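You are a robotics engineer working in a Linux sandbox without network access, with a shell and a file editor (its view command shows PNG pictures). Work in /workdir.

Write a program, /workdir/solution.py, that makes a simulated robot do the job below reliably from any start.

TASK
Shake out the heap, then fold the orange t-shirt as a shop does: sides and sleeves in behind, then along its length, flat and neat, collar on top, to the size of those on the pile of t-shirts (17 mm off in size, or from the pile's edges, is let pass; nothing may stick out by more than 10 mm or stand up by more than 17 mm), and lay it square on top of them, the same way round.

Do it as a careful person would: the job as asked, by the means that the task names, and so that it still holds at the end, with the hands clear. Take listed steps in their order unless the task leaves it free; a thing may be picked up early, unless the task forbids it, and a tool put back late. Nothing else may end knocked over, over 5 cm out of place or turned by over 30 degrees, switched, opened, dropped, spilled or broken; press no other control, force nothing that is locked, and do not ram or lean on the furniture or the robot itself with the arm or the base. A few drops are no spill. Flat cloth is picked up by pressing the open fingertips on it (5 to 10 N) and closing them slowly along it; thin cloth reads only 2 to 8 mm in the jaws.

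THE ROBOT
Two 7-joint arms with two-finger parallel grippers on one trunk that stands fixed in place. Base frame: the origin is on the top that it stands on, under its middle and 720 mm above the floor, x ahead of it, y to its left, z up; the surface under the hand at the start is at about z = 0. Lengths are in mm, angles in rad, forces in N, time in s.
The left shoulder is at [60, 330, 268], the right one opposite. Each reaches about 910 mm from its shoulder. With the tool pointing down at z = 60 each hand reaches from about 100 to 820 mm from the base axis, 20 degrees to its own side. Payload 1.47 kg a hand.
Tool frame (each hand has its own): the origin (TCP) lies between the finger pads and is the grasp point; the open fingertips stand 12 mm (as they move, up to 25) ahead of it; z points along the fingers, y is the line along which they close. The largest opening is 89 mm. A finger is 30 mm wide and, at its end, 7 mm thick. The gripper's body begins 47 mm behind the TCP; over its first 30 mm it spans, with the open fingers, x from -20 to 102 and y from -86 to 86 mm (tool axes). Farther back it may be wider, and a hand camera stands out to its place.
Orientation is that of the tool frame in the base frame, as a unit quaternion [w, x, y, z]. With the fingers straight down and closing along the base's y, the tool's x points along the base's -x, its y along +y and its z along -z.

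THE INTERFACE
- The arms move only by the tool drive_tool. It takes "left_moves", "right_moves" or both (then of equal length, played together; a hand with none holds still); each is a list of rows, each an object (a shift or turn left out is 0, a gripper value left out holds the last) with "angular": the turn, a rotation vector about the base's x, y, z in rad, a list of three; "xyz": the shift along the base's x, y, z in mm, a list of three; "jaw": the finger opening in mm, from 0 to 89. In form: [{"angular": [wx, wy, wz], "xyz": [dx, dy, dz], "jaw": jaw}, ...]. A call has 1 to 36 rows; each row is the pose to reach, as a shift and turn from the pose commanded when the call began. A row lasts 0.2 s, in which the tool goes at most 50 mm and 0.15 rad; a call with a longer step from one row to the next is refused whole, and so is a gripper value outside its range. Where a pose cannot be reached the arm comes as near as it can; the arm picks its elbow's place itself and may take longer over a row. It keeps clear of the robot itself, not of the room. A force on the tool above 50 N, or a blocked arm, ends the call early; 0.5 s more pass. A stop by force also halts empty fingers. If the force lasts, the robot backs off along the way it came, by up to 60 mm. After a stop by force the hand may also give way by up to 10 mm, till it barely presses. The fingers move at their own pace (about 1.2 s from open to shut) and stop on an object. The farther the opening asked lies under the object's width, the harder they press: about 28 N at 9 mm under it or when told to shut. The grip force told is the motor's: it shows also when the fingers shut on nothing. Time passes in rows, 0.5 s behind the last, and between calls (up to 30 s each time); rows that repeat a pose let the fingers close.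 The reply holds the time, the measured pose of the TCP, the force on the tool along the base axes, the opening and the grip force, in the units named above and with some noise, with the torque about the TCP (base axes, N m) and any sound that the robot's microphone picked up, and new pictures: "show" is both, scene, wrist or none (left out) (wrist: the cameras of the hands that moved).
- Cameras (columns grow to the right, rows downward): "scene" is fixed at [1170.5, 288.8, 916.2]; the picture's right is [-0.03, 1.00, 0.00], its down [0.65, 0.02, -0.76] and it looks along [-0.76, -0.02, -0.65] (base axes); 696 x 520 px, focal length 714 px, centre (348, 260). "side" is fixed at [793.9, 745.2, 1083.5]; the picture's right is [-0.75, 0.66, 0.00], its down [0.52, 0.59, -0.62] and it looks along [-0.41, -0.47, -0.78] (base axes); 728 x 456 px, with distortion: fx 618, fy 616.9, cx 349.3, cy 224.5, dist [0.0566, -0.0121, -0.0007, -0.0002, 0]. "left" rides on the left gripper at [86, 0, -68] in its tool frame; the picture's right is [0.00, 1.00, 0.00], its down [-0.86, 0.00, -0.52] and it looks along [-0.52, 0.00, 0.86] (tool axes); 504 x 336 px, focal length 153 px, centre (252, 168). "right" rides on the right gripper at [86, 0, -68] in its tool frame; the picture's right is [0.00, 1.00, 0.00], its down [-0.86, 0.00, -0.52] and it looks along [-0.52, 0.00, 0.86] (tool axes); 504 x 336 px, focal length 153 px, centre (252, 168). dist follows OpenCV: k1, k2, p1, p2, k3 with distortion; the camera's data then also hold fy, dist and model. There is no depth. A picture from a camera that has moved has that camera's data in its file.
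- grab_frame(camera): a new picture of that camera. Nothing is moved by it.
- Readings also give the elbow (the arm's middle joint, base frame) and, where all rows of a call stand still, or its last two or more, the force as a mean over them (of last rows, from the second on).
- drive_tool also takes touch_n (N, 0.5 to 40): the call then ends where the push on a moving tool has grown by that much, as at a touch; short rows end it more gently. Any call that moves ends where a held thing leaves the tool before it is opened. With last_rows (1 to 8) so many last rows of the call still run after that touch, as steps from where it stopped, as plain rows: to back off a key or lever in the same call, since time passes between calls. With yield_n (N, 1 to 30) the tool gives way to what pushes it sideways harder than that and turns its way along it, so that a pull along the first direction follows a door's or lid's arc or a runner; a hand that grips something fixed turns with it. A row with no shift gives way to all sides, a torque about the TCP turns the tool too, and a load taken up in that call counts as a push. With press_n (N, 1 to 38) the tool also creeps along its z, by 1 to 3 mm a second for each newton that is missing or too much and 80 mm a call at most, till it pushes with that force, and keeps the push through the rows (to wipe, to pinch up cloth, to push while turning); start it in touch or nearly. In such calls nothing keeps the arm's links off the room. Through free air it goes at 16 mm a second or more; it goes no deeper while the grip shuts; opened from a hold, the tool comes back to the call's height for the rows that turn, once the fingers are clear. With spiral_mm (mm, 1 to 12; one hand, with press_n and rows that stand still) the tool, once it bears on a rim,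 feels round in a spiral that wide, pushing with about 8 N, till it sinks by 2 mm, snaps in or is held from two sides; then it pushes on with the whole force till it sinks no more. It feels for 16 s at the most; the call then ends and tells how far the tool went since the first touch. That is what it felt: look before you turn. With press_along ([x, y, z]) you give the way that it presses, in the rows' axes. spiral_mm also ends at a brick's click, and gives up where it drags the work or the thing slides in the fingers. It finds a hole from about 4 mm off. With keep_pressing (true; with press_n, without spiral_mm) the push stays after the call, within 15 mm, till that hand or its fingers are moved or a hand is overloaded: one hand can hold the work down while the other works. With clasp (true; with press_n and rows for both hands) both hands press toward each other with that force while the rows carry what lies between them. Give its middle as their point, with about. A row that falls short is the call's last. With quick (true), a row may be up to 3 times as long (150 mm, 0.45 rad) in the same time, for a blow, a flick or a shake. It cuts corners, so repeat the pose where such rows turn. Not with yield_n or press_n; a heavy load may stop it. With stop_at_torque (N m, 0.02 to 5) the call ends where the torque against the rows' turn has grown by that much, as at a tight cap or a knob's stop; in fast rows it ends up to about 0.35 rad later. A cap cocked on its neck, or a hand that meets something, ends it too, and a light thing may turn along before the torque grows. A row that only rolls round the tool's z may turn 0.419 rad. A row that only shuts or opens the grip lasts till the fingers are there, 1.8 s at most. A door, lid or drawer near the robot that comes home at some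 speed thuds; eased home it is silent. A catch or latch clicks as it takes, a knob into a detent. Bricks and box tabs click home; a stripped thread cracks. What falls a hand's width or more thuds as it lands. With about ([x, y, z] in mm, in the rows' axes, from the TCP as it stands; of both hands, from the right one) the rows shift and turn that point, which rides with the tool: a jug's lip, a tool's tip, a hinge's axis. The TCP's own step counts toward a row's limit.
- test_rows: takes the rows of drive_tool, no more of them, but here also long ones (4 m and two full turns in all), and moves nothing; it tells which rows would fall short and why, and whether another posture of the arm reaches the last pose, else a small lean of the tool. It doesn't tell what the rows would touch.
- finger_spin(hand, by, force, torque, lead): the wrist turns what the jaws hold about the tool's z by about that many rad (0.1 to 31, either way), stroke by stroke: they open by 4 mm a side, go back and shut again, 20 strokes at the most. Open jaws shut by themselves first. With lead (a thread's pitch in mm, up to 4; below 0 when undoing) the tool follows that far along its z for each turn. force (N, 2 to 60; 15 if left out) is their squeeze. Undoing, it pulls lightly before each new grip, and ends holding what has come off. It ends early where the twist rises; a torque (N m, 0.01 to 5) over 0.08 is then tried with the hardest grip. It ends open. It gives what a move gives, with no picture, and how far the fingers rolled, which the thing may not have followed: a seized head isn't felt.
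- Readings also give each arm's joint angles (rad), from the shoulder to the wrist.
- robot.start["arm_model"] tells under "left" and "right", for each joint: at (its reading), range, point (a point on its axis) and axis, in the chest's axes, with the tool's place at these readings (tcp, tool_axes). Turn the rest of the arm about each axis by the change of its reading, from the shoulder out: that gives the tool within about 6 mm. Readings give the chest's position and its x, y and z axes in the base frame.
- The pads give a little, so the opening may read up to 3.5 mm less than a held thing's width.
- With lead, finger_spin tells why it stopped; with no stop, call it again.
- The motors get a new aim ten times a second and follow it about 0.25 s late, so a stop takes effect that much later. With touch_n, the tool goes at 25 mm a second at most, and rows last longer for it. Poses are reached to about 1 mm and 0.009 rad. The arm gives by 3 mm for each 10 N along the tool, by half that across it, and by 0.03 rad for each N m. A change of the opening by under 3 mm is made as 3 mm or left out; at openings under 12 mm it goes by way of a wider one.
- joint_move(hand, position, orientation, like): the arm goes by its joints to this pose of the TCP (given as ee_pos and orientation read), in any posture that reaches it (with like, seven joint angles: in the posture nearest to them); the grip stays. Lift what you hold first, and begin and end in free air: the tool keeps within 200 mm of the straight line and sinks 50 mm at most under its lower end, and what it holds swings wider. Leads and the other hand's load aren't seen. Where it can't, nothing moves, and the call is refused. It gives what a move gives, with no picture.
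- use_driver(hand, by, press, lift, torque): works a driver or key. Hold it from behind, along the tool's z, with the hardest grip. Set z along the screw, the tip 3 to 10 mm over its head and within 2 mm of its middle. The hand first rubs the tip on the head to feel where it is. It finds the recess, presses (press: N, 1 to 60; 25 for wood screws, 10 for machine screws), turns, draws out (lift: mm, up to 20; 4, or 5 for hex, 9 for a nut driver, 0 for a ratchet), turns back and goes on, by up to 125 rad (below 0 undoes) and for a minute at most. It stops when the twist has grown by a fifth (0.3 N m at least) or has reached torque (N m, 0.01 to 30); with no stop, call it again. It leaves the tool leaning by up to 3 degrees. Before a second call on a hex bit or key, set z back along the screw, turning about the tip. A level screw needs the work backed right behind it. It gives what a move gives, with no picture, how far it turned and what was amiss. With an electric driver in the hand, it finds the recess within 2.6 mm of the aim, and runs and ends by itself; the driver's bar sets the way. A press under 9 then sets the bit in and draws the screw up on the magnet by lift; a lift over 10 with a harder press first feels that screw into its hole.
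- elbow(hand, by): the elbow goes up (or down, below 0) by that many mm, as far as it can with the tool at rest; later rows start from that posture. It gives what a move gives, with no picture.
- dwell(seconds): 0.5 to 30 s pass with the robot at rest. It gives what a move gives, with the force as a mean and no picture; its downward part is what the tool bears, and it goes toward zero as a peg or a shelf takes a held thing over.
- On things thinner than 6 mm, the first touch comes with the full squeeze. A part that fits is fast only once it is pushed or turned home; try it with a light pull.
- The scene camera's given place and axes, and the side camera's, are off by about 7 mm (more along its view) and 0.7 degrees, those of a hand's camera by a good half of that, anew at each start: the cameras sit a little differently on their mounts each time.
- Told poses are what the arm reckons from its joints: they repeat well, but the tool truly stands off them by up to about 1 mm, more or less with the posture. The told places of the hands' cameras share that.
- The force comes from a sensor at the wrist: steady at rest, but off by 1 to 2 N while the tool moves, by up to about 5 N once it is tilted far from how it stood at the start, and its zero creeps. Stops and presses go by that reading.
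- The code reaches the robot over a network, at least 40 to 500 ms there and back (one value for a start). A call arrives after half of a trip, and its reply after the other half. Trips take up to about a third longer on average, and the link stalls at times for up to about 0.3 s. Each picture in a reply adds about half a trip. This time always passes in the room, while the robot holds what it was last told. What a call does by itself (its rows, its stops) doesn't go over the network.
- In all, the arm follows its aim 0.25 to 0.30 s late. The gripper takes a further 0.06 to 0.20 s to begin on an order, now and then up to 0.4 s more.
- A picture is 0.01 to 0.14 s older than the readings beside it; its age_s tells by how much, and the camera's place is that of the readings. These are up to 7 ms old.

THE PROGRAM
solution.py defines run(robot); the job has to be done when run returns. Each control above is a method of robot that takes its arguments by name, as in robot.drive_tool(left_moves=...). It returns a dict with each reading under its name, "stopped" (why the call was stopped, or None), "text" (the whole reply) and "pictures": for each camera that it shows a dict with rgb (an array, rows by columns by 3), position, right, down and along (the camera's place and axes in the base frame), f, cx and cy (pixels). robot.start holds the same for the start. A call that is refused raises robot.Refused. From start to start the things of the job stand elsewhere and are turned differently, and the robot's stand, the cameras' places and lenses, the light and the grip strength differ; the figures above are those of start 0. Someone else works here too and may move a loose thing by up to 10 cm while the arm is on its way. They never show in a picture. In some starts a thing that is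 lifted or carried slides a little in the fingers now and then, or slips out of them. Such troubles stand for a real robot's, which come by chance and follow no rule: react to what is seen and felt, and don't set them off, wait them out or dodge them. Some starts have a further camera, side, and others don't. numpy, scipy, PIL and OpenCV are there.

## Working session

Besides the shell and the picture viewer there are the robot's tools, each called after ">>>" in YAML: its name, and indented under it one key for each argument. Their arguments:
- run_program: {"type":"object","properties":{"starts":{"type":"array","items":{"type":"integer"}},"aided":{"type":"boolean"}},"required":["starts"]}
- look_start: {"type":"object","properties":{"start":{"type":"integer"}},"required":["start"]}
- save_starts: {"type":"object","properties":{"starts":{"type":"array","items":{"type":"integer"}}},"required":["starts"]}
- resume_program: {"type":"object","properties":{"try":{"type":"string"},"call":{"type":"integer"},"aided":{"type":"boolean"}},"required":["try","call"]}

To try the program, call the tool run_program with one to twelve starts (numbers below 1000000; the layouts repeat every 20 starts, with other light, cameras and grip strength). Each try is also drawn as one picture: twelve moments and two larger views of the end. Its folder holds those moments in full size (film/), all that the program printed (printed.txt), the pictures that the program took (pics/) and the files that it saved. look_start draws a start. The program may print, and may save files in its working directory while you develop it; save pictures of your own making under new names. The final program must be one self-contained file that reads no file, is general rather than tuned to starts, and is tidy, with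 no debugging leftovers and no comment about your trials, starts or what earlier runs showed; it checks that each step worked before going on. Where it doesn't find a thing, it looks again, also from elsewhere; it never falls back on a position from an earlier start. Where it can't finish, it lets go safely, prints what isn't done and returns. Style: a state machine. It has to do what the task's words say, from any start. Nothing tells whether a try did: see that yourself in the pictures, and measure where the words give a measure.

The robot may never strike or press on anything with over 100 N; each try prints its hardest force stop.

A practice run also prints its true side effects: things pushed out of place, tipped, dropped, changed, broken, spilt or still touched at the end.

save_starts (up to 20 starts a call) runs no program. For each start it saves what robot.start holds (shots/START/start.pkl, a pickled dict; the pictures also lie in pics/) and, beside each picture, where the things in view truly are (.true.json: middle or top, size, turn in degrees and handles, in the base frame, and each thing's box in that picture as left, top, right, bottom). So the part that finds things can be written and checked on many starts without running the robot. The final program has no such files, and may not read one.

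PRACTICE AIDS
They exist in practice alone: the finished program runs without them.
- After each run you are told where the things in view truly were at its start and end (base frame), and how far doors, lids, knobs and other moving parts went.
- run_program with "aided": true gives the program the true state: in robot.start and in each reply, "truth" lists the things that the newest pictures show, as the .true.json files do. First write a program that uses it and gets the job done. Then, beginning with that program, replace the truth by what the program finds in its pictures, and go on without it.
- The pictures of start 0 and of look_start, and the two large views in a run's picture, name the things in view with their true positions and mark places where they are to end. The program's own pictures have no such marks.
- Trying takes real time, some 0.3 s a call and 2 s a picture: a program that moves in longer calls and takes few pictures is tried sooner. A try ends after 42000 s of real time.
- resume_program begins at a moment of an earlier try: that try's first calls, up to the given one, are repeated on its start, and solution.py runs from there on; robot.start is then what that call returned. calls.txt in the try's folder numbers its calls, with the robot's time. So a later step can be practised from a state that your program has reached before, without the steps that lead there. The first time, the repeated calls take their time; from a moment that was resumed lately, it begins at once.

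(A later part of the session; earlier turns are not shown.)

View /workdir/view/a.png

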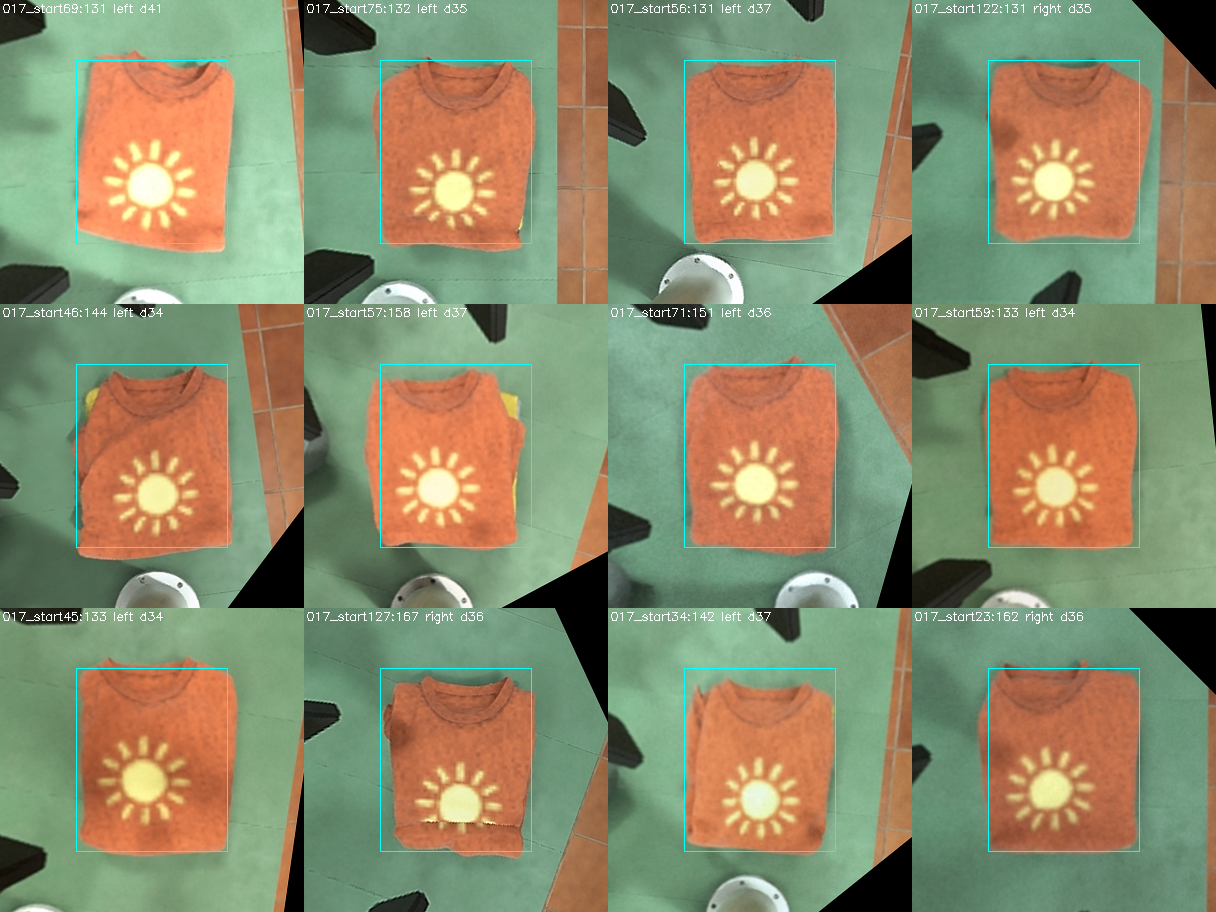

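```bash
cd /workdir; wc -l src/*.py; cat src/a_head.py; cat src/h_job.py
```

```text
  101 src/a_head.py
  135 src/b_arm.py
  309 src/c_plan.py
  355 src/d_see.py
  186 src/e_move.py
  164 src/f_shape.py
  256 src/g_paths.py
  313 src/h_job.py
 1819 total
"""Shakes out the orange t-shirt, folds it as a shop does and lays it on the pile.

Lengths are in mm, angles in rad, forces in N, all in the robot's base frame.
"""
import itertools
from contextlib import suppress
from dataclasses import dataclass, replace

import cv2
import numpy as np
from scipy import ndimage
from scipy.optimize import least_squares
from scipy.spatial.transform import Rotation

HANDS = ("left", "right")
UP = np.array([0.0, 0.0, 1.0])


class Setback(Exception):
    """A step did not work out; the state machine looks again and carries on from what it sees."""


class Moved(Setback):
    """Something no longer lies where it was seen."""


class DeadEnd(Setback):
    """A step has been tried as often as makes sense."""


# ---------------------------------------------------------------- plane geometry

def unit(v):
    v = np.asarray(v, float)
    return v / np.maximum(np.linalg.norm(v, axis=-1, keepdims=True), 1e-9)


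def heading(v):
    v = np.asarray(v, float)
    return np.arctan2(v[..., 1], v[..., 0])


def direction(angle):
    return np.stack([np.cos(angle), np.sin(angle)], -1)


def left_of(v):
    v = np.asarray(v, float)
    return np.stack([-v[..., 1], v[..., 0]], -1)


def wrap(angle, period=2 * np.pi):
    return (angle + period / 2) % period - period / 2


def length(v):
    return np.linalg.norm(v, axis=-1)


def at_height(xy, z):
    xy = np.asarray(xy, float)[..., :2]
    return np.concatenate([xy, np.broadcast_to(z, xy.shape[:-1])[..., None]], -1)


@dataclass
class Frame:
    """A place on the table with a forward direction; local points are (ahead, to the left)."""
    origin: np.ndarray
    angle: float

    @property
    def ahead(self):
        return direction(self.angle)

    @property
    def left(self):
        return left_of(self.ahead)

    def world(self, local):
        local = np.asarray(local, float)
        return self.origin + local[..., :1] * self.ahead + local[..., 1:2] * self.left

    def local(self, points):
        offset = np.asarray(points, float)[..., :2] - self.origin
        return np.stack([offset @ self.ahead, offset @ self.left], -1)


@dataclass
class Box(Frame):
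    """A rectangle about its origin, up to a height."""
    size: np.ndarray = None
    top: float = 0.0

    def distance(self, points):
        """Signed distance in the plane from the outline, below 0 inside."""
        over = np.abs(self.local(points)) - self.size / 2
        return length(np.maximum(over, 0)) + np.minimum(over.max(-1), 0)

    def corners(self):
        return self.world(np.array([[1, 1], [1, -1], [-1, -1], [-1, 1]]) * self.size / 2)


# ---------------------------------------------------------------- handling cloth

HOLDING = 0.6            # the least opening that means cloth in the jaws
LET_PASS, STICKING_OUT = 17.0, 10.0
PILE_RIM = 12.0          # by how much the pile is longer and wider than the face of its top shirt
MOST_SETBACKS, MOST_SHAKES, MOST_SPREADS, MOST_FLAPS = 9, 4, 5, 6


class Handling:
    """Carries out planned tracks: takes the cloth, carries it and lets it go."""

    def __init__(self, hands, eyes):
        self.hands, self.eyes = hands, eyes
        self.keys = {}

    def holds(self):
        return all(HOLDING < self.hands.width(hand) < 34 for hand in self.keys)

    def _go(self, pick, paces, **options):
        return self.hands.follow({hand: np.array(pick(keys)) for hand, keys in self.keys.items()}, paces, **options)

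    def take(self, plan, things):
        """Makes sure that the things still lie as seen, presses the fingertips on the cloth, closes them along it
        and lifts it a little."""
        if plan.margin < TIGHTEST:
            raise Setback("the hands have no room to take the shirt there")
        self.hands.travel(plan.starts)
        if any(has_moved(thing, view) for view in map(self.eyes.snap, plan.keys) for thing in things):
            raise Moved("the shirt or the pile has been moved")
        self.keys = {hand: keys.copy() for hand, keys in plan.keys.items()}
        if self._go(lambda k: [raised(k[1], 22), raised(k[1], 8), k[1]], (STEADY, 8, 4)):
            raise Setback("a hand met something on its way down")
        self.hands.press(self.keys)
        for hand, keys in self.keys.items():
            keys[1:4, 2] += self.hands.fingertips(hand)[2] - keys[1, 2]

        def closing(k):
            steps = np.linspace(k[2], k[3], 5)
            steps[1:4, 7] = np.maximum(steps[1:4, 7], 13)
            return [*steps, k[3], k[3], raised(k[3], 4), raised(k[3], 22)]

        if self._go(closing, 10, touch_n=22):
            self._go(lambda k: [raised(k[3], 5)] * 4 + [raised(k[3], 22)], 10)
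        if not self.holds():
            self._go(lambda k: [raised(k[3], GIVE), raised(k[2], GIVE), raised(k[1], GIVE), k[0]], (10, 4, 8, STEADY))
            raise Setback("the fingers did not catch the cloth")

    def carry(self, first, last, paces):
        """Goes through these keys of the track; tells whether the cloth is still in every hand."""
        while first <= last:
            stopped = self._go(lambda k: k[first:last + 1], np.atleast_1d(paces)[first - last - 1:])
            if not stopped:
                break
            if "left the tool" not in stopped:
                raise Setback(f"a hand was stopped ({stopped})")
            hand, keys = next(iter(self.keys.items()))
            here, legs = self.hands.fingertips(hand), keys[first - 1:last + 1, :3]
            first += int(np.argmin(length(legs[:-1] - here) + length(legs[1:] - here) - length(np.diff(legs, axis=0))))
        return self.holds()

    def _set_span(self, span):
        """Sets how far the hands are apart from the top of their tracks on."""
        left, right = (self.keys[hand][5:, :2] for hand in HANDS)
        apart = unit(left - right) * (span - length(left - right))[:, None] / 2
        left += apart
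        right -= apart

    def shake_and_lay(self, span, times):
        """Lifts the shirt, draws the hands apart till it is all but taut, shakes it and lays it down."""
        self._set_span(span)
        if self.carry(4, 5, FAST):
            self._set_span(420.0)
            self._go(lambda k: [k[5]], 5, touch_n=3)
            self._set_span(length(self.hands.fingertips("left") - self.hands.fingertips("right")) - 10)
            self._go(lambda k: [k[5]], STEADY)
            self.hands.shake([0, 0, -100], times)
        self.carry(6, 7, (FAST, STEADY))
        self.release()

    def fold_over(self):
        self.carry(4, 6, min(STEADY, max(length(keys[6, :2] - keys[4, :2]) for keys in self.keys.values()) / 9 + 1))
        self.release()

    def release(self):
        held = self.holds()
        self._go(lambda k: [k[-3], k[-3], k[-2], raised(k[-2], 30), k[-1]], (3, FAST, 12, 15, FAST))
        self.keys = {}
        if not held:
            raise Setback("the shirt slipped from the fingers")

    def let_go(self):
        """Lowers whatever the hands still hold, opens them and takes them up."""
        holding = [hand for hand in self.keys if HOLDING < self.hands.width(hand) < 20]
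        self.keys = {}
        if holding:
            drops = {hand: max(self.hands.fingertips(hand)[2] - PILE_TOP - 30, 0) for hand in holding}
            shares = np.linspace(0, 1, int(max(drops.values()) / FAST) + 2)[1:]
            self.hands.drive({hand: [{"xyz": [0.0, 0.0, -float(drop * share)]} for share in shares] for hand, drop in drops.items()})
            self.hands.set_jaws(50, holding)
        self.hands.rise(HOVER + 30)


# ---------------------------------------------------------------- the job

class Job:
    """The state machine. Each state looks, acts on what it sees, and names the next state."""

    # where it goes on after a setback in a state, if not with that state; and what is then still to be done
    RESUME = {"shake_out": "inspect", "spread": "inspect", "fold_length": "fold_sides"}
    UNDONE = {"fold_sides": "folded or laid on the pile", "fold_length": "folded along its length or laid on the pile",
              "stack": "laid on the pile", "check": "seen to lie square on the pile"}

    def __init__(self, robot):
        self.planner = Planner(robot.start)
        self.hands = Hands(robot, self.planner)
        self.eyes = Eyes(robot, self.hands, self.planner)
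        self.cloth = Handling(self.hands, self.eyes)
        self.places = Places(self.planner)
        self.pile = self.pile_top = self.shirt = None    # as last seen
        self.spot = None                                 # where the shirt was laid since: middle and size
        self.sleeves = self.hem = self.body = self.laid = None
        self.interrupted = None
        self.shakes = self.spreads = self.flaps = self.stackings = 0

    def run(self):
        state, setbacks = "survey", 0
        while state != "done":
            try:
                state = getattr(self, state)()
            except Setback as setback:
                print(f"{state}: {setback}")
                setbacks += 1
                self.planner.doubt += 5
                with suppress(Setback):
                    self.cloth.let_go()
                if isinstance(setback, DeadEnd) or setbacks >= MOST_SETBACKS:
                    print("Not done: the shirt is not " + self.UNDONE.get(state, "spread out, folded or laid on the pile") + ".")
                    break
                state = self.RESUME.get(state, state)
                if isinstance(setback, Moved):
                    state, self.interrupted = "find_again", state
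        with suppress(Setback):
            self.hands.travel({hand: self.planner.rests[hand][0] for hand in HANDS})

    # -------- looking

    def look_at_pile(self, near):
        """Looks from straight above, and again, from elsewhere, if the pile is not where it was expected."""
        for size in (240, 300, 400):
            top, pile = find_pile(self.eyes.look(near, size)[0], near)
            if pile is not None and length(pile.origin - near) < 40:
                self.pile, self.pile_top = pile, top
                self.planner.pile = Box(pile.origin, pile.angle, pile.size + 20, PILE_TOP)
                return
            near = near if top is None else top.centre
        raise Setback("the pile is not to be seen")

    def look_at_shirt(self, z=3.0):
        """Looks from straight above, and again, from elsewhere, if the shirt is not where it was expected."""
        for _ in range(3):
            centre, size = self.spot or self.shirt.spot
            self.spot = None
            shirt = find_shirt(self.eyes.look(centre, size), self.eyes.room.table, self.pile, centre, z=z)
            self.shirt = shirt or self.look_all_round(self.eyes.survey())
            if shirt is not None and length(shirt.outline - centre).max() < 0.75 * size + 60:
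                break
        return self.shirt

    def look_all_round(self, views):
        """Finds the shirt, and what else lies on the table, in the views of a survey."""
        room = self.eyes.room
        shirt = find_shirt(views, room.table, self.pile, room.table.origin, 750, step=3.0)
        if shirt is None:
            raise Setback("the shirt is not to be seen")
        points = room.chart.points
        room.find_clutter(views, room.chart.grown(shirt.covers(points), 50) | (self.pile.distance(points) < 50)
                          | (self.planner.foot_distance(points) < 50))
        return shirt

    def take(self, plan):
        """Cloth that lies on the pile seems to be elsewhere from every side, so only the rest of it is checked."""
        on_table = replace(self.shirt, mask=self.shirt.mask & (self.pile.distance(self.shirt.chart.points) > 50))
        self.cloth.take(plan, [thing for thing in (on_table, self.pile_top) if thing is not None])

    # -------- states

    def survey(self):
        views = self.eyes.survey()
        self.look_at_pile(locate_pile(views, self.eyes.room.table))
        self.shirt = self.look_all_round(views)
        return "inspect"

    def find_again(self):
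        before, shirt = self.shirt, self.look_at_shirt()
        if self.body is not None:
            self.body = moved_along(self.body, before, shirt)
        try:
            self.look_at_pile(self.pile.origin)
        except Setback:
            if not (self.pile.distance(shirt.chart.points[shirt.mask]) < 0).any():
                raise
            self.pile_top = None    # it lies under the shirt, and is looked at again before the shirt is laid on it
        return self.interrupted

    def inspect(self):
        """Decides whether the shirt is still a heap, shows its hem, or lies open and face down, ready to be folded."""
        shirt = self.look_at_shirt()
        hems, laid, self.laid, self.body = find_hems(shirt), self.laid, None, None
        if laid is not None:
            hems = [hem for hem in hems if abs(wrap(hem.angle - laid.angle)) < 0.4] or [laid]
        if not hems or not self.shakes:
            return "shake_out"
        self.hem = hems[0]
        if laid is None or lies_face_up(shirt, self.hem):
            return "spread"
        body = fit_body(shirt, self.hem)
        if not body_lies_open(body, 0.03 + 0.025 * self.spreads):
            return "spread"
        self.body, self.flaps = body, 0
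        return "fold_sides"

    def shake_out(self):
        if self.shakes >= MOST_SHAKES:
            raise DeadEnd("the heap does not come open")
        tips = farthest_tips(self.shirt)
        if self.shakes == 1 and self.shirt.area > 0.6 * BODY_WIDTH * BODY_LENGTH:
            tips = tips_near(self.shirt, self.sleeves)
        place, plan = self.places.plan_shaking(tips, np.array([way_in(self.shirt, tip) for tip in tips]))
        self.take(plan)
        self.spot = place.world([TIPS_HANG / 2, 0]), 450
        self.sleeves = place.world(grid([TIPS_HANG], np.array(SIDES) * TIPS_SPAN / 2))
        self.shakes += 1
        self.cloth.shake_and_lay(max(length(tips[0] - tips[1]) - 56, 290), 3)
        return "inspect"

    def spread(self):
        """Takes the shirt up by its hem and lays it face down; by way of a crosswise lay if it can't be done at once."""
        if self.spreads >= MOST_SPREADS:
            raise DeadEnd("the shirt does not come to lie flat")
        grips = self.hem.world(hem_grips(self.shirt, self.hem))
        place, plan = self.places.plan_spreading(grips, self.hem.angle, lies_face_up(self.shirt, self.hem))
        at_once = plan is not None
        if not at_once:
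            place, plan = self.places.plan_turning(grips, self.hem.angle)
        self.take(plan)
        self.spot = place.world([BODY_LENGTH / 2, 0]), 480
        self.spreads += 1
        self.cloth.shake_and_lay(length(grips[0] - grips[1]) - 10, 2)
        self.laid = place if at_once else None
        return "inspect"

    def fold_sides(self):
        """Folds in whatever still lies out at a side, that next to the pile first."""
        if self.flaps:
            self.look_at_shirt(z=5.0)
            folded = [side for side in SIDES if not flap_grips(self.shirt, self.body, side)]
            if folded:
                self.body = fit_strip(self.shirt, self.body, folded)
        out = [side for side in SIDES if flap_grips(self.shirt, self.body, side)]
        if not out:
            return "fold_length" if self.body.reach > 0.7 * BODY_LENGTH else "stack"
        if self.flaps >= MOST_FLAPS:
            raise DeadEnd("a side does not stay folded")
        side = min(out, key=lambda side: self.pile.distance(self.body.world([BODY_LENGTH / 2, side * BODY_WIDTH / 2])))
        plan = self.places.plan_side_fold(self.body, flap_grips(self.shirt, self.body, side), 18 - 6 * len(out))
        if plan.margin < TIGHTEST and len(out) == 2:
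            self.planner.doubt += 10
            return "inspect"
        self.flaps += 1
        self.take(plan)
        self.spot = self.body.world([BODY_LENGTH / 2, 0]), 440
        self.cloth.fold_over()
        return "fold_sides"

    def fold_length(self):
        strip = self.body
        _, drag, plan = self.places.plan_length_fold(strip, hem_grips(self.shirt, strip, 24))
        self.take(plan)
        self.spot = strip.world([0.75 * strip.reach - drag, 0]), 240
        self.cloth.fold_over()
        return "stack"

    def stack(self):
        self.look_at_pile(self.pile.origin)
        packet = square_up(self.look_at_shirt(z=10.0), self.body.angle)
        grips = end_points(self.shirt, packet, np.array(SIDES) * (packet.size[1] / 2 - PACKET_INSET), -1)
        plan = self.planner.best_plan(stack_jobs(packet, self.pile, grips), orders=[HANDS])[0]
        self.stackings += 1
        self.take(plan)
        self.spot = self.pile.origin, 240
        self.cloth.carry(4, 8, (STEADY, STEADY, STEADY, 22, 12))
        with suppress(Setback):
            self.cloth.release()
        return "check"

    def check(self):
        shirt = self.look_at_shirt(z=PILE_TOP + 15)
        if self.pile.distance(shirt.centre) > 0 and shirt.print_area < 250 and self.stackings < 3:
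            return "stack"
        pile, packet = replace(self.pile, size=self.pile.size + PILE_RIM), square_up(shirt, self.pile.angle)
        off = np.abs(np.abs(pile.local(packet.corners())) - pile.size / 2).max()
        faults = {f"it lies {off:.0f} mm off the pile's edges": off > LET_PASS,
                  "its size is not that of the others": np.abs(packet.size - pile.size).max() > LET_PASS,
                  "a part of it sticks out": packet.distance(shirt.outline).max() > STICKING_OUT,
                  "its front is not on top": shirt.print_area < 250}
        found = [fault for fault, present in faults.items() if present]
        print("Not done well: the shirt is folded, but " + ", and ".join(found) + "." if found else "The shirt lies folded on the pile.")
        return "done"


def run(robot):
    Job(robot).run()
```

```bash
cd /workdir; cat src/f_shape.py; cat src/g_paths.py
```

```text
# ---------------------------------------------------------------- the shirt's shape

BODY_WIDTH, BODY_LENGTH = 318.0, 440.0
FOLDED_WIDTH = 184.0
SLEEVE_TIP = np.array([322.0, 205.0])
PRINT_STATION = 290.0    # from the hem to the middle of the print
SIDES = (1, -1)          # to the left and to the right of a frame


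def sharp_corners(patch, arm=30.0, step=3.0):
    """The points at which the outline turns outward sharply."""
    ring = ndimage.gaussian_filter1d(patch.outline.astype(float), 1.5, axis=0, mode="wrap")
    along = np.concatenate([[0], np.cumsum(length(np.diff(ring, axis=0)))])
    ring = np.stack([np.interp(np.arange(0, along[-1], step), along, part) for part in ring.T], 1)
    count = int(arm / step)
    turn = wrap(heading(np.roll(ring, -count, 0) - ring) - heading(ring - np.roll(ring, count, 0)))
    turn *= np.sign(turn.sum())
    return ring[(turn == ndimage.maximum_filter1d(turn, 2 * count + 1, mode="wrap")) & (turn > 0.6)]


def way_in(patch, tip):
    """The heading from a tip into the cloth."""
    near = patch.chart.points[patch.mask]
    return heading(near[length(near - tip) < 45].mean(0) - tip)


def farthest_tips(patch):
    hull = cv2.convexHull(patch.outline.astype(np.float32))[:, 0].astype(float)
    return np.array(max(itertools.combinations(hull, 2), key=lambda pair: length(pair[0] - pair[1])))


def tips_near(patch, points):
    """The tips that lie farthest apart near these two points."""
    outward = unit(points - points[::-1])
    return np.array([patch.outline[np.argmax(patch.outline @ out - 0.6 * length(patch.outline - point))]
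                     for point, out in zip(points, outward)], float)


def grid(aheads, lefts):
    return np.stack(np.meshgrid(aheads, lefts), -1).reshape(-1, 2)


def find_hems(patch):
    """Straight edges as long as the hem with square corners, the likeliest first, as frames that point into the cloth."""
    found = []
    for a, b in itertools.permutations(sharp_corners(patch), 2):
        half = length(b - a) / 2
        frame = Frame((a + b) / 2, heading(left_of(b - a)))
        across, along = np.linspace(12 - half, half - 12, 24), np.arange(10, 150, 10.0)
        edge = np.nan_to_num(patch.extent(frame, across, 0, -1), nan=50)
        offset, slope = fit_line(across, edge)
        if not 0.8 < 2 * half / BODY_WIDTH < 1.1 or abs(offset) > 30 or abs(slope) > 0.2:
            continue
        frame = Frame(frame.world([offset, 0]), frame.angle - np.arctan(slope))
        filled, before = (patch.covers(frame.world(grid(ahead, across))).mean() for ahead in (along + 4, [-16.0]))
        beside = [patch.covers(frame.world(grid(along, [side * (half + 18)]))).mean() for side in SIDES]
        crooked = np.percentile(np.abs(edge - offset - slope * across), 85) / 40 + abs(offset) / 100
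        likeness = filled - before - crooked - 0.3 * min(beside) - 0.15 * max(beside) - abs(2 * half / BODY_WIDTH - 0.98)
        if likeness > 0.55:
            found.append((likeness, frame))
    return [frame for _, frame in sorted(found, key=lambda hem: -hem[0])]


def lies_face_up(patch, hem):
    """Whether the print shows at its place above the hem; on a yoke that lies folded over, it is nearer."""
    reach = np.nanmedian(patch.extent(hem, np.linspace(-110, 110, 23), 0, 1))
    place = hem.world(grid(PRINT_STATION + np.arange(-55, -15, 2.0), np.arange(-60, 61, 2.0)))
    return reach > PRINT_STATION - 13 and patch.chart.read(patch.print_mask, place).mean() > 0.02


def end_points(patch, frame, lefts, sign):
    """The points of the outline at the frame's front (1) or back (-1) end at these distances to its left."""
    points = np.array([[np.median(patch.extent(frame, left + np.array([-8, 0, 8]), 0, sign)), left] for left in lefts])
    if not np.isfinite(points).all():
        raise Setback("the edge to be taken is not to be seen")
    return points


def hem_grips(patch, frame, inset=20.0):
    """Points on the hem, a finger's width from its left and right ends, in the frame."""
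    ends = [np.nanmedian(patch.extent(frame, [22, 30, 38], 1, side)) - side * inset for side in SIDES]
    return end_points(patch, frame, ends, -1)


@dataclass
class Body(Frame):
    """The shirt lying lengthwise; the origin is the middle of the hem and ahead is toward the collar."""
    width: float = BODY_WIDTH
    reach: float = BODY_LENGTH


def with_ends(patch, frame, width):
    """The body along this frame's axis, from the hem to the points of the neck."""
    back = np.nanmedian(patch.extent(frame, np.linspace(-75, 75, 15), 0, -1))
    front = np.nanpercentile(patch.extent(frame, np.linspace(-65, 65, 27), 0, 1), 90)
    if not np.isfinite(front - back):
        raise Setback("the shirt does not lie where it was laid")
    return Body(frame.world([back, 0]), frame.angle, width, front - back)


def neck_middle(patch, frame):
    """How far to the frame's left the outline looks most like the neck with the sloping shoulders beside it."""
    offsets, middles = np.arange(-120, 121, 3.0), np.arange(-45, 46, 3.0)
    top = np.nan_to_num(patch.extent(frame, np.arange(-165, 166, 3.0), 0, 1))
    shape = np.where(np.abs(offsets) < 50, 14 * (offsets / 50) ** 2 - 14, 0.5 * (50 - np.abs(offsets)))
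    rest = np.lib.stride_tricks.sliding_window_view(top, len(offsets)) - shape
    slopes, levels = np.polyfit(offsets, rest.T, 1)
    misfit = np.abs(rest - levels[:, None] - slopes[:, None] * offsets).mean(1)
    return middles[np.argmin(misfit + 0.035 * np.abs(middles))]


def fit_body(patch, frame):
    """The open shirt; its axis runs from the middle of the hem to the middle of the neck."""
    across = np.linspace(-130, 130, 27)
    body = with_ends(patch, frame, BODY_WIDTH)
    left, right = (np.median(np.nan_to_num(patch.extent(body, [25, 35, 45], 1, side))) for side in SIDES)
    hem = Frame(body.world([0, (left + right) / 2]), body.angle - fit_line(across, patch.extent(body, across, 0, -1))[1])
    return with_ends(patch, Frame(hem.origin, hem.angle + neck_middle(patch, hem) / BODY_LENGTH), left - right)


def fit_strip(patch, frame, sides):
    """The shirt with these sides folded in; its axis runs half the folded width from their edges."""
    stations, width, sides = np.linspace(30, 380, 26), FOLDED_WIDTH, np.array(sides)
    for _ in range(2):
        offsets, slopes = np.transpose([fit_line(stations, patch.extent(frame, stations, 1, side)) for side in sides])
        if len(sides) == 2:
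            width = sides @ (offsets + slopes * stations.mean())
        frame = Frame(frame.world([0, np.mean(offsets - sides * width / 2)]), frame.angle + np.arctan(slopes.mean()))
    return with_ends(patch, frame, width)


def flap_grips(patch, body, side):
    """Where one side of the shirt still lies out: for the hem's corner and for the sleeve, if they do,
    the points at which it may be taken (in the body's frame) and what each choice costs."""
    stations = np.arange(0, body.reach + 30, 3.0)
    out = ndimage.median_filter(np.nan_to_num(side * patch.extent(body, stations, 1, side)), 7, mode="nearest")
    upper = stations > 0.55 * body.reach
    tip = stations[upper & (out > out[upper].max() - 5)].mean()
    parts = []
    for choices in (np.array([30, 55, 85, 120]), tip + np.array([10, -10, 28, -28, 46, -46, 64])):
        reach = np.interp(choices, stations, out)
        grips = [(np.array([station, side * far]), 0.6 * max(reach.max() - far - 10, 0) + 0.15 * abs(station - choices[0]))
                 for station, far in zip(choices, reach) if far > FOLDED_WIDTH / 2 + 28]
        parts += [grips] if grips else []
    return parts


def body_lies_open(body, slack):
    return abs(body.width / BODY_WIDTH - 1) < 2 * slack and abs(body.reach / BODY_LENGTH - 1) < slack


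def has_moved(patch, view):
    """Whether the view shows bare table where a thing was seen to lie."""
    bare = view.sample(view.table, view.project(at_height(patch.chart.points, patch.z))) > 0.5
    return patch.chart.opened(bare & patch.chart.shrunk(patch.mask, 9), 2).sum() * patch.chart.step ** 2 > 1200


def moved_along(frame, before, after):
    """Where a frame on the shirt has got to when the shirt has been shifted and turned as a whole."""
    points = before.chart.points[before.mask][::37] - before.centre
    move = max((Frame(after.centre, turn) for turn in np.arange(-0.8, 0.8, 0.02)),
               key=lambda move: after.covers(move.world(points)).sum())
    return replace(frame, origin=move.world(frame.origin - before.centre), angle=frame.angle + move.angle)

# ---------------------------------------------------------------- paths for handling cloth
# Every track begins with the four keys that take an edge and ends with the four that let it go.

GIVE = 3.2               # how far below a surface the hand aims so as to press on it
TIPS_HANG, TIPS_SPAN = 300.0, 390.0    # of a shirt that is held by its sleeves
SHAKE_HEIGHT = 520.0
DRAGS = (0.0, 70.0, 140.0, 200.0, 250.0)
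# a fold springs back, so these are laid that much beyond where they are to lie
CORNER_LEAD, SLEEVE_LEAD, HEM_LEAD = 20.0, 10.0, -2.0
STACK_LEAD, STACK_DIP = 25.0, 12.0
DETOUR = 50.0            # what it costs to lay the shirt down once more on its way
PACKET_INSET = 28.0      # from the packet's sides to the middle of the fingers


@dataclass(frozen=True)
class Pinch:
    """How an edge is taken or let go. The jaws meet at depth inside it; the open hand comes down with its middle
    at start, first slides on by tuck, and goes up by rise as it shuts. With a lean, the outer finger is the lower one."""
    opening: float
    start: float
    depth: float
    height: float
    lean: float = 0.0
    tuck: float = 0.0
    rise: float = 0.0

    def keys(self, edge, inward, base=0.0, free=0.0):
        down, slid, shut = (key(edge + inside * direction(inward), base + self.height - GIVE, inward, self.lean, 0.0, free, opening)
                            for inside, opening in ((self.start, self.opening), (self.start + self.tuck, self.opening), (self.depth, 0)))
        return [key(down[..., :2], base + HOVER, inward, self.lean / 2, 0.0, 1.0, self.opening), down, slid, raised(shut, self.rise)]

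    def release_keys(self, edge, inward, closing, base):
        """The keys in reverse, with the hand facing the way that is nearest to closing."""
        half_turns = np.pi * np.round((closing - inward) / np.pi)
        return [turned(keys, half_turns) for keys in self.keys(edge, inward, base + GIVE, free=1)[::-1]]


TAKE_TIP = Pinch(44, 28, 28, 4)
TAKE_EDGE = Pinch(36, 8, 24, 2.5)
TAKE_STRIP = Pinch(42, 10, 28, 1, 0.1, rise=2)
TAKE_PACKET = Pinch(50, 12, 30, 0, 0.25, rise=3)
DROP_TIP = Pinch(36, 0, 0, PILE_TOP + 18)
DROP_HEM = Pinch(28, 6, 24, 0, 0.5, 10)
DROP_FLAP = Pinch(28, 4, 24, 0, 0.7, 16)
DROP_STRIP = Pinch(28, 2, 28, 0, 0.7, 20)
DROP_PACKET = Pinch(40, 0, 30, 10, 0.1, 20)


def fold_track(take, drop, edge, goal, base, drawn=None):
    """An edge is taken, first drawn out if so asked, and folded over to the goal."""
    inward, drawn = heading(goal - edge), edge if drawn is None else drawn
    height = 0.9 * (length(goal - drawn) / 2 - take.depth) + 8
    return track(*take.keys(edge, inward), key(drawn + take.depth * direction(inward), 12 + length(drawn - edge) / 7, inward),
                 key((drawn + goal) / 2, height, inward, free=np.clip(height / 150, 0, 1)),
                 *drop.release_keys(goal, inward + np.pi, inward, base))


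def hang_tracks(take, drop, edges, inwards, toward, goals, trailing, hang, lead, base=0.0):
    """Lifts cloth by two grips (the left hand's first) till it hangs, and lays it down again so that it trails from the goals."""
    before, after = (wrap(heading(pair[0] - pair[1]) - np.pi / 2) for pair in (edges, goals))
    turn = after - before
    taken = [take.keys(edge, inward) for edge, inward in zip(edges, inwards)]
    lifted = [keys[-1][..., :2] + 0.5 * hang * direction(toward) for keys in taken]
    run_up = [goal + (hang + drop.depth + lead) * direction(trailing) for goal in goals]
    middle = (np.mean(lifted, 0) + np.mean(run_up, 0) + np.mean(goals, 0)) / 3
    tracks = []
    for keys, inward, goal, up, begin in zip(taken, inwards, goals, lifted, run_up):
        first, last = up - np.mean(lifted, 0), begin - np.mean(run_up, 0)
        midway = (length(first) + length(last))[..., None] / 2 * direction(heading(first) + turn / 2)
        tracks.append(track(*keys, key(up, 0.75 * hang, inward, free=1),
                            key(middle + midway, base + 1.1 * hang + 50, inward + turn / 2, free=1),
                            key(begin, base + hang + 5, inward + turn, free=1),
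                            *drop.release_keys(goal, trailing, inward + turn, base)))
    return tracks


def tips_tracks(tips, inwards, place):
    """From two tips of the heap to a lay that leaves the hem at the place's origin."""
    goals = place.world([TIPS_HANG, TIPS_SPAN / 2]), place.world([TIPS_HANG, -TIPS_SPAN / 2])
    swap = goals[0][..., 1:] < goals[1][..., 1:]
    goals = np.where(swap, goals[1], goals[0]), np.where(swap, goals[0], goals[1])
    tracks = hang_tracks(TAKE_TIP, DROP_TIP, tips, inwards, heading(place.origin - np.mean(tips, 0)), goals,
                         place.angle + np.pi, TIPS_HANG, 20)
    for keys in tracks:
        keys[..., 4, :3] = keys[..., 3, :3] + 220 * UP
        keys[..., 5, 2] = SHAKE_HEIGHT
        keys[..., 7:, 3:7] = keys[..., 6:7, 3:7]
    return tracks


def hem_tracks(grips, inward, place, sides):
    """From the hem's corners (the left hand's first) to a lay with these on the given sides of the place."""
    half = length(grips[0] - grips[1]) / 2
    return hang_tracks(TAKE_EDGE, DROP_HEM, grips, (inward, inward), inward,
                       [place.world([-8, side * half]) for side in sides], place.angle, BODY_LENGTH - TAKE_EDGE.depth, 20)


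def flap_tracks(body, grips, base=6.0):
    """Folds points of a side edge, given in the body's frame, in over the back; base is what a sleeve comes to lie on."""
    tracks = []
    for station, out in grips:
        lead, under = (SLEEVE_LEAD, base) if station > BODY_LENGTH / 2 else (CORNER_LEAD, 6.0)
        tracks.append(fold_track(TAKE_EDGE, DROP_FLAP, body.world([station, out]),
                                 body.world([station, np.sign(out) * (FOLDED_WIDTH - lead) - out]), under))
    return tracks


def hem_over_tracks(strip, hems, reach, drag):
    """Draws the strip back by two points of its hem, given in its frame, and folds these up to the collar."""
    return [fold_track(TAKE_STRIP, DROP_STRIP, strip.world([a, b]), strip.world([reach + HEM_LEAD - drag, b]),
                       14, strip.world([a - drag, b])) for a, b in hems]


def stack_jobs(packet, pile, grips):
    """The ways to turn the packet over onto the pile by two points of its fold, which are given in its frame.
    The last stretch is drawn nearly level, which pulls the lower half taut."""
    jobs, hang = [], packet.size[0] - TAKE_PACKET.depth
    for order in (grips, grips[::-1]):
        tracks = hang_tracks(TAKE_PACKET, DROP_PACKET, [packet.world(grip) for grip in order], (packet.angle,) * 2, packet.angle,
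                             [pile.world(np.multiply(grip, [1, -1])) for grip in order], pile.angle, hang, STACK_LEAD, PILE_TOP)
        jobs.append([np.insert(keys, 7, raised(0.14 * keys[6] + 0.86 * keys[7], -STACK_DIP), 0) for keys in tracks])
    return jobs


def crossing(before, after):
    """By how much too far the hands must cross if the line between their grips goes from the one to the other."""
    before, after = before[..., 1], after[..., 1]
    return np.maximum(np.minimum(np.maximum(before, after), np.maximum(-before, -after)) - CROSSING, 0)


class Places:
    """Rates the places on the table where the shirt might lie, as frames at the middle of its hem."""

    def __init__(self, planner):
        self.planner = planner
        x, y, angle = np.meshgrid(np.arange(160, 560, 15.0), np.arange(-330, 331, 15.0), np.radians(np.arange(0, 360, 6.0)))
        self.all = Frame(np.stack([x.ravel(), y.ravel()], 1), angle.ravel())

    def _intrusions(self, places, points):
        """How far these points of the shirt lie on the pile, beyond the table, and against the robot or other things."""
        room, ahead, left, worst = self.planner.room, places.ahead, places.left, -np.inf
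        for a, b in points:
            at = places.origin + a * ahead + b * left
            against = np.maximum(-self.planner.foot_distance(at), 20 - room.clutter_distance(at))
            worst = np.maximum(worst, [-self.planner.pile.distance(at), room.table.distance(at), against])
        return worst

    def _shortlist(self, reach, parts, count, surcharge=0.0):
        """The places at which the parts (points, room that they need, weights) lie best; and what they cost."""
        places = Frame(self.all.origin - reach / 2 * self.all.ahead, self.all.angle)
        cost = surcharge + sum(np.array(weights) @ np.maximum(self._intrusions(places, points) + room, 0) for points, room, weights in parts)
        chosen, crowded = [], cost.copy()
        for _ in range(count):
            chosen.append(np.argmin(crowded))
            apart = np.hypot(length(self.all.origin - self.all.origin[chosen[-1]]), 200 * wrap(places.angle - places.angle[chosen[-1]]))
            crowded += 25 * np.exp(-(apart / 40) ** 2) + 1e3 * (apart == 0)
        return Frame(places.origin[chosen], places.angle[chosen]), cost[chosen]

    def _choose(self, places, batches, turns):
        """The best place and its plan, from batches of (tracks for all places, their costs)."""
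        jobs = [job for tracks, _ in batches for job in zip(*tracks)]
        plan, best = self.planner.best_of_many(jobs, np.concatenate([cost for _, cost in batches]), orders=[HANDS], turns=turns)
        place = best % len(places.angle)
        return Frame(places.origin[place], places.angle[place]), plan

    def plan_shaking(self, tips, inwards):
        """The right hand rather takes the tip that lies more to the right and, of two in line, the farther one."""
        places, costs = self.for_shaking()
        batches = [(tips_tracks(tips[::order], inwards[::order], places), costs - 15 * order * unit(tips[0] - tips[1]) @ direction(1.8))
                   for order in (1, -1)]
        return self._choose(places, batches, np.array([0, 1, 0.5, -0.5]) * np.pi)

    def plan_spreading(self, grips, inward, face_up):
        """The best place for folding, and the plan that lays the shirt there face down, if that can be done in one go.
        The grips are the hem's left and right corners. All later steps are tried out at each place that may yet be best."""
        sides = np.array(SIDES) * (-1 if face_up else 1)
        surcharge = np.minimum(crossing(grips[0] - grips[1], sides[0] * length(grips[0] - grips[1]) * self.all.left), DETOUR)
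        places, costs = self.for_folding(surcharge)
        hems, best = grid([0.0], np.array(SIDES) * (FOLDED_WIDTH / 2 - 28)), (np.inf, None, None)
        for i in np.argsort(costs):
            place, cost = Body(places.origin[i], places.angle[i]), costs[i]
            for outer in (1, -1):
                cost += self._lack_at_side(place, outer) if cost < best[0] - 9 else np.inf
            if cost < best[0] - 9:
                cost += max(self.plan_length_fold(place, hems, 25)[0] - 25, 0)
            if cost < best[0] - 9:
                plan = self.planner.best_plan([hem_tracks(grips[::order], inward, place, sides[::order]) for order in (1, -1)], orders=[HANDS])[0]
                best = min(best, (cost + min(plan.lack, DETOUR), place, plan if plan.lack < DETOUR else None), key=lambda entry: entry[0])
        return best[1:]

    def _lack_at_side(self, body, outer):
        side = max(SIDES, key=lambda side: outer * self.planner.pile.distance(body.world([BODY_LENGTH / 2, side * BODY_WIDTH / 2])))
        pairs = itertools.product(grid([30, 55], [BODY_WIDTH / 2]), SLEEVE_TIP + [[0, 0], [-28, -10], [30, -15]])
        return self.planner.best_plan([flap_tracks(body, np.array(pair) * [1, side]) for pair in pairs], [0, 6, 6, 5, 11, 11], tries=3)[0].lack

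    def plan_turning(self, grips, inward):
        """Lays the shirt crosswise before the robot, from where either hand can take either corner of its hem."""
        places, costs = self.for_shaking(100 * np.abs(np.cos(self.all.angle)))
        return self._choose(places, [(hem_tracks(grips[::order], inward, places, SIDES[::way]), costs)
                                     for order in (1, -1) for way in (1, -1)], (0.0, np.pi))

    def for_shaking(self, surcharge=0.0):
        """Places at which the shirt can trail from its sleeves and be taken up by its hem."""
        half = BODY_WIDTH / 2
        places, cost = self._shortlist(TIPS_HANG, [
            (grid([-25, 30, 60], [-half - 10, -80, 0, 80, half + 10]), 15, (1, 1, 1)),
            (grid(np.linspace(60, TIPS_HANG, 5), np.linspace(-half, half, 7)), 0, (0.7, 0.3, 3)),
            (grid([TIPS_HANG], [-TIPS_SPAN / 2, TIPS_SPAN / 2]), 10, (0.3, 0.3, 3))], 60, surcharge)
        taking = [track(*TAKE_EDGE.keys(places.world([20, side * (half - 20)]), places.angle)) for side in SIDES]
        return places, cost - self.planner.promises(taking)

    def for_folding(self, surcharge):
        """Places at which the shirt has room to be folded, and from which it can be turned over onto the pile."""
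        half, line, along = BODY_WIDTH / 2, FOLDED_WIDTH / 2, np.linspace(0, BODY_LENGTH, 12)
        span = FOLDED_WIDTH - 2 * PACKET_INSET
        surcharge = (surcharge + 3 * crossing(span * self.all.left, -span * self.planner.pile.left)
                     + 200 * np.maximum(np.abs(wrap(self.planner.pile.angle + np.pi - self.all.angle)) - 1.9, 0))
        return self._shortlist(BODY_LENGTH, [
            (grid(along, [-line, -30, 30, line]), 5, (1, 1, 1)),
            (grid(0.93 * along, [-half, half]), 0, (0.15, 0.5, 1)),
            (grid([30], [-half, half]), 20, (1, 1, 1)),
            (grid([SLEEVE_TIP[0]], [-SLEEVE_TIP[1], SLEEVE_TIP[1]]), 15, (0.6, 0.6, 0.6)),
            (grid([300, 360, 400], [-190, 190]), 0, (0.1, 0.1, 0.3))], 36, surcharge)

    def plan_side_fold(self, body, parts, base):
        """The plan for folding in the parts of one side, each given by its possible grips: all at once or else one of them."""
        parts = [[(grip, cost + 2 * max(self.planner.room.table.distance(body.world(grip)) + 25, 0)) for grip, cost in part]
                 for part in parts]
        for choices in (list(itertools.product(*parts)), [(choice,) for part in parts for choice in part]):
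            jobs = [flap_tracks(body, [grip for grip, _ in choice], base) for choice in choices]
            for keys in itertools.chain(*jobs):
                keys[:5, 2] += PILE_TOP * (self.planner.pile.distance(keys[3, :2]) < -35)
            plan = self.planner.best_of_many(jobs, np.array([sum(cost for _, cost in choice) for choice in choices]))[0]
            if plan.margin >= TIGHTEST:
                break
        return plan

    def plan_length_fold(self, strip, hems, enough=0.0):
        """What the best way to fold the strip and then stack it lacks, how far it first draws the strip back, and the plan for the fold."""
        size = np.array([strip.reach / 2 + 6, FOLDED_WIDTH])
        grips = grid([-size[0] / 2], np.array(SIDES) * (size[1] / 2 - PACKET_INSET))
        outline = grid(np.linspace(-0.6, 0.5, 5) * size[0], [-size[1] / 2, size[1] / 2])
        best = np.inf, None, None
        for drag in DRAGS:
            packet = Box(strip.world([strip.reach - drag - size[0] / 2, 0]), strip.angle, size)
            cost = 0.03 * drag + np.array([1.5, 0.7, 1]) @ np.maximum(self._intrusions(packet, outline) + 5, 0)
            if cost < best[0] - 3:
                plan = self.planner.best_plan([hem_over_tracks(strip, hems, strip.reach, drag)], tries=2)[0]
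                cost += plan.lack + 100 * (plan.margin < TIGHTEST)
            if cost < best[0] - 3:
                cost += self.planner.best_plan(stack_jobs(packet, self.planner.pile, grips), tries=3, orders=[HANDS])[0].lack
                best = min(best, (cost, drag, plan), key=lambda entry: entry[0])
            if best[0] < enough:
                break
        return best
```

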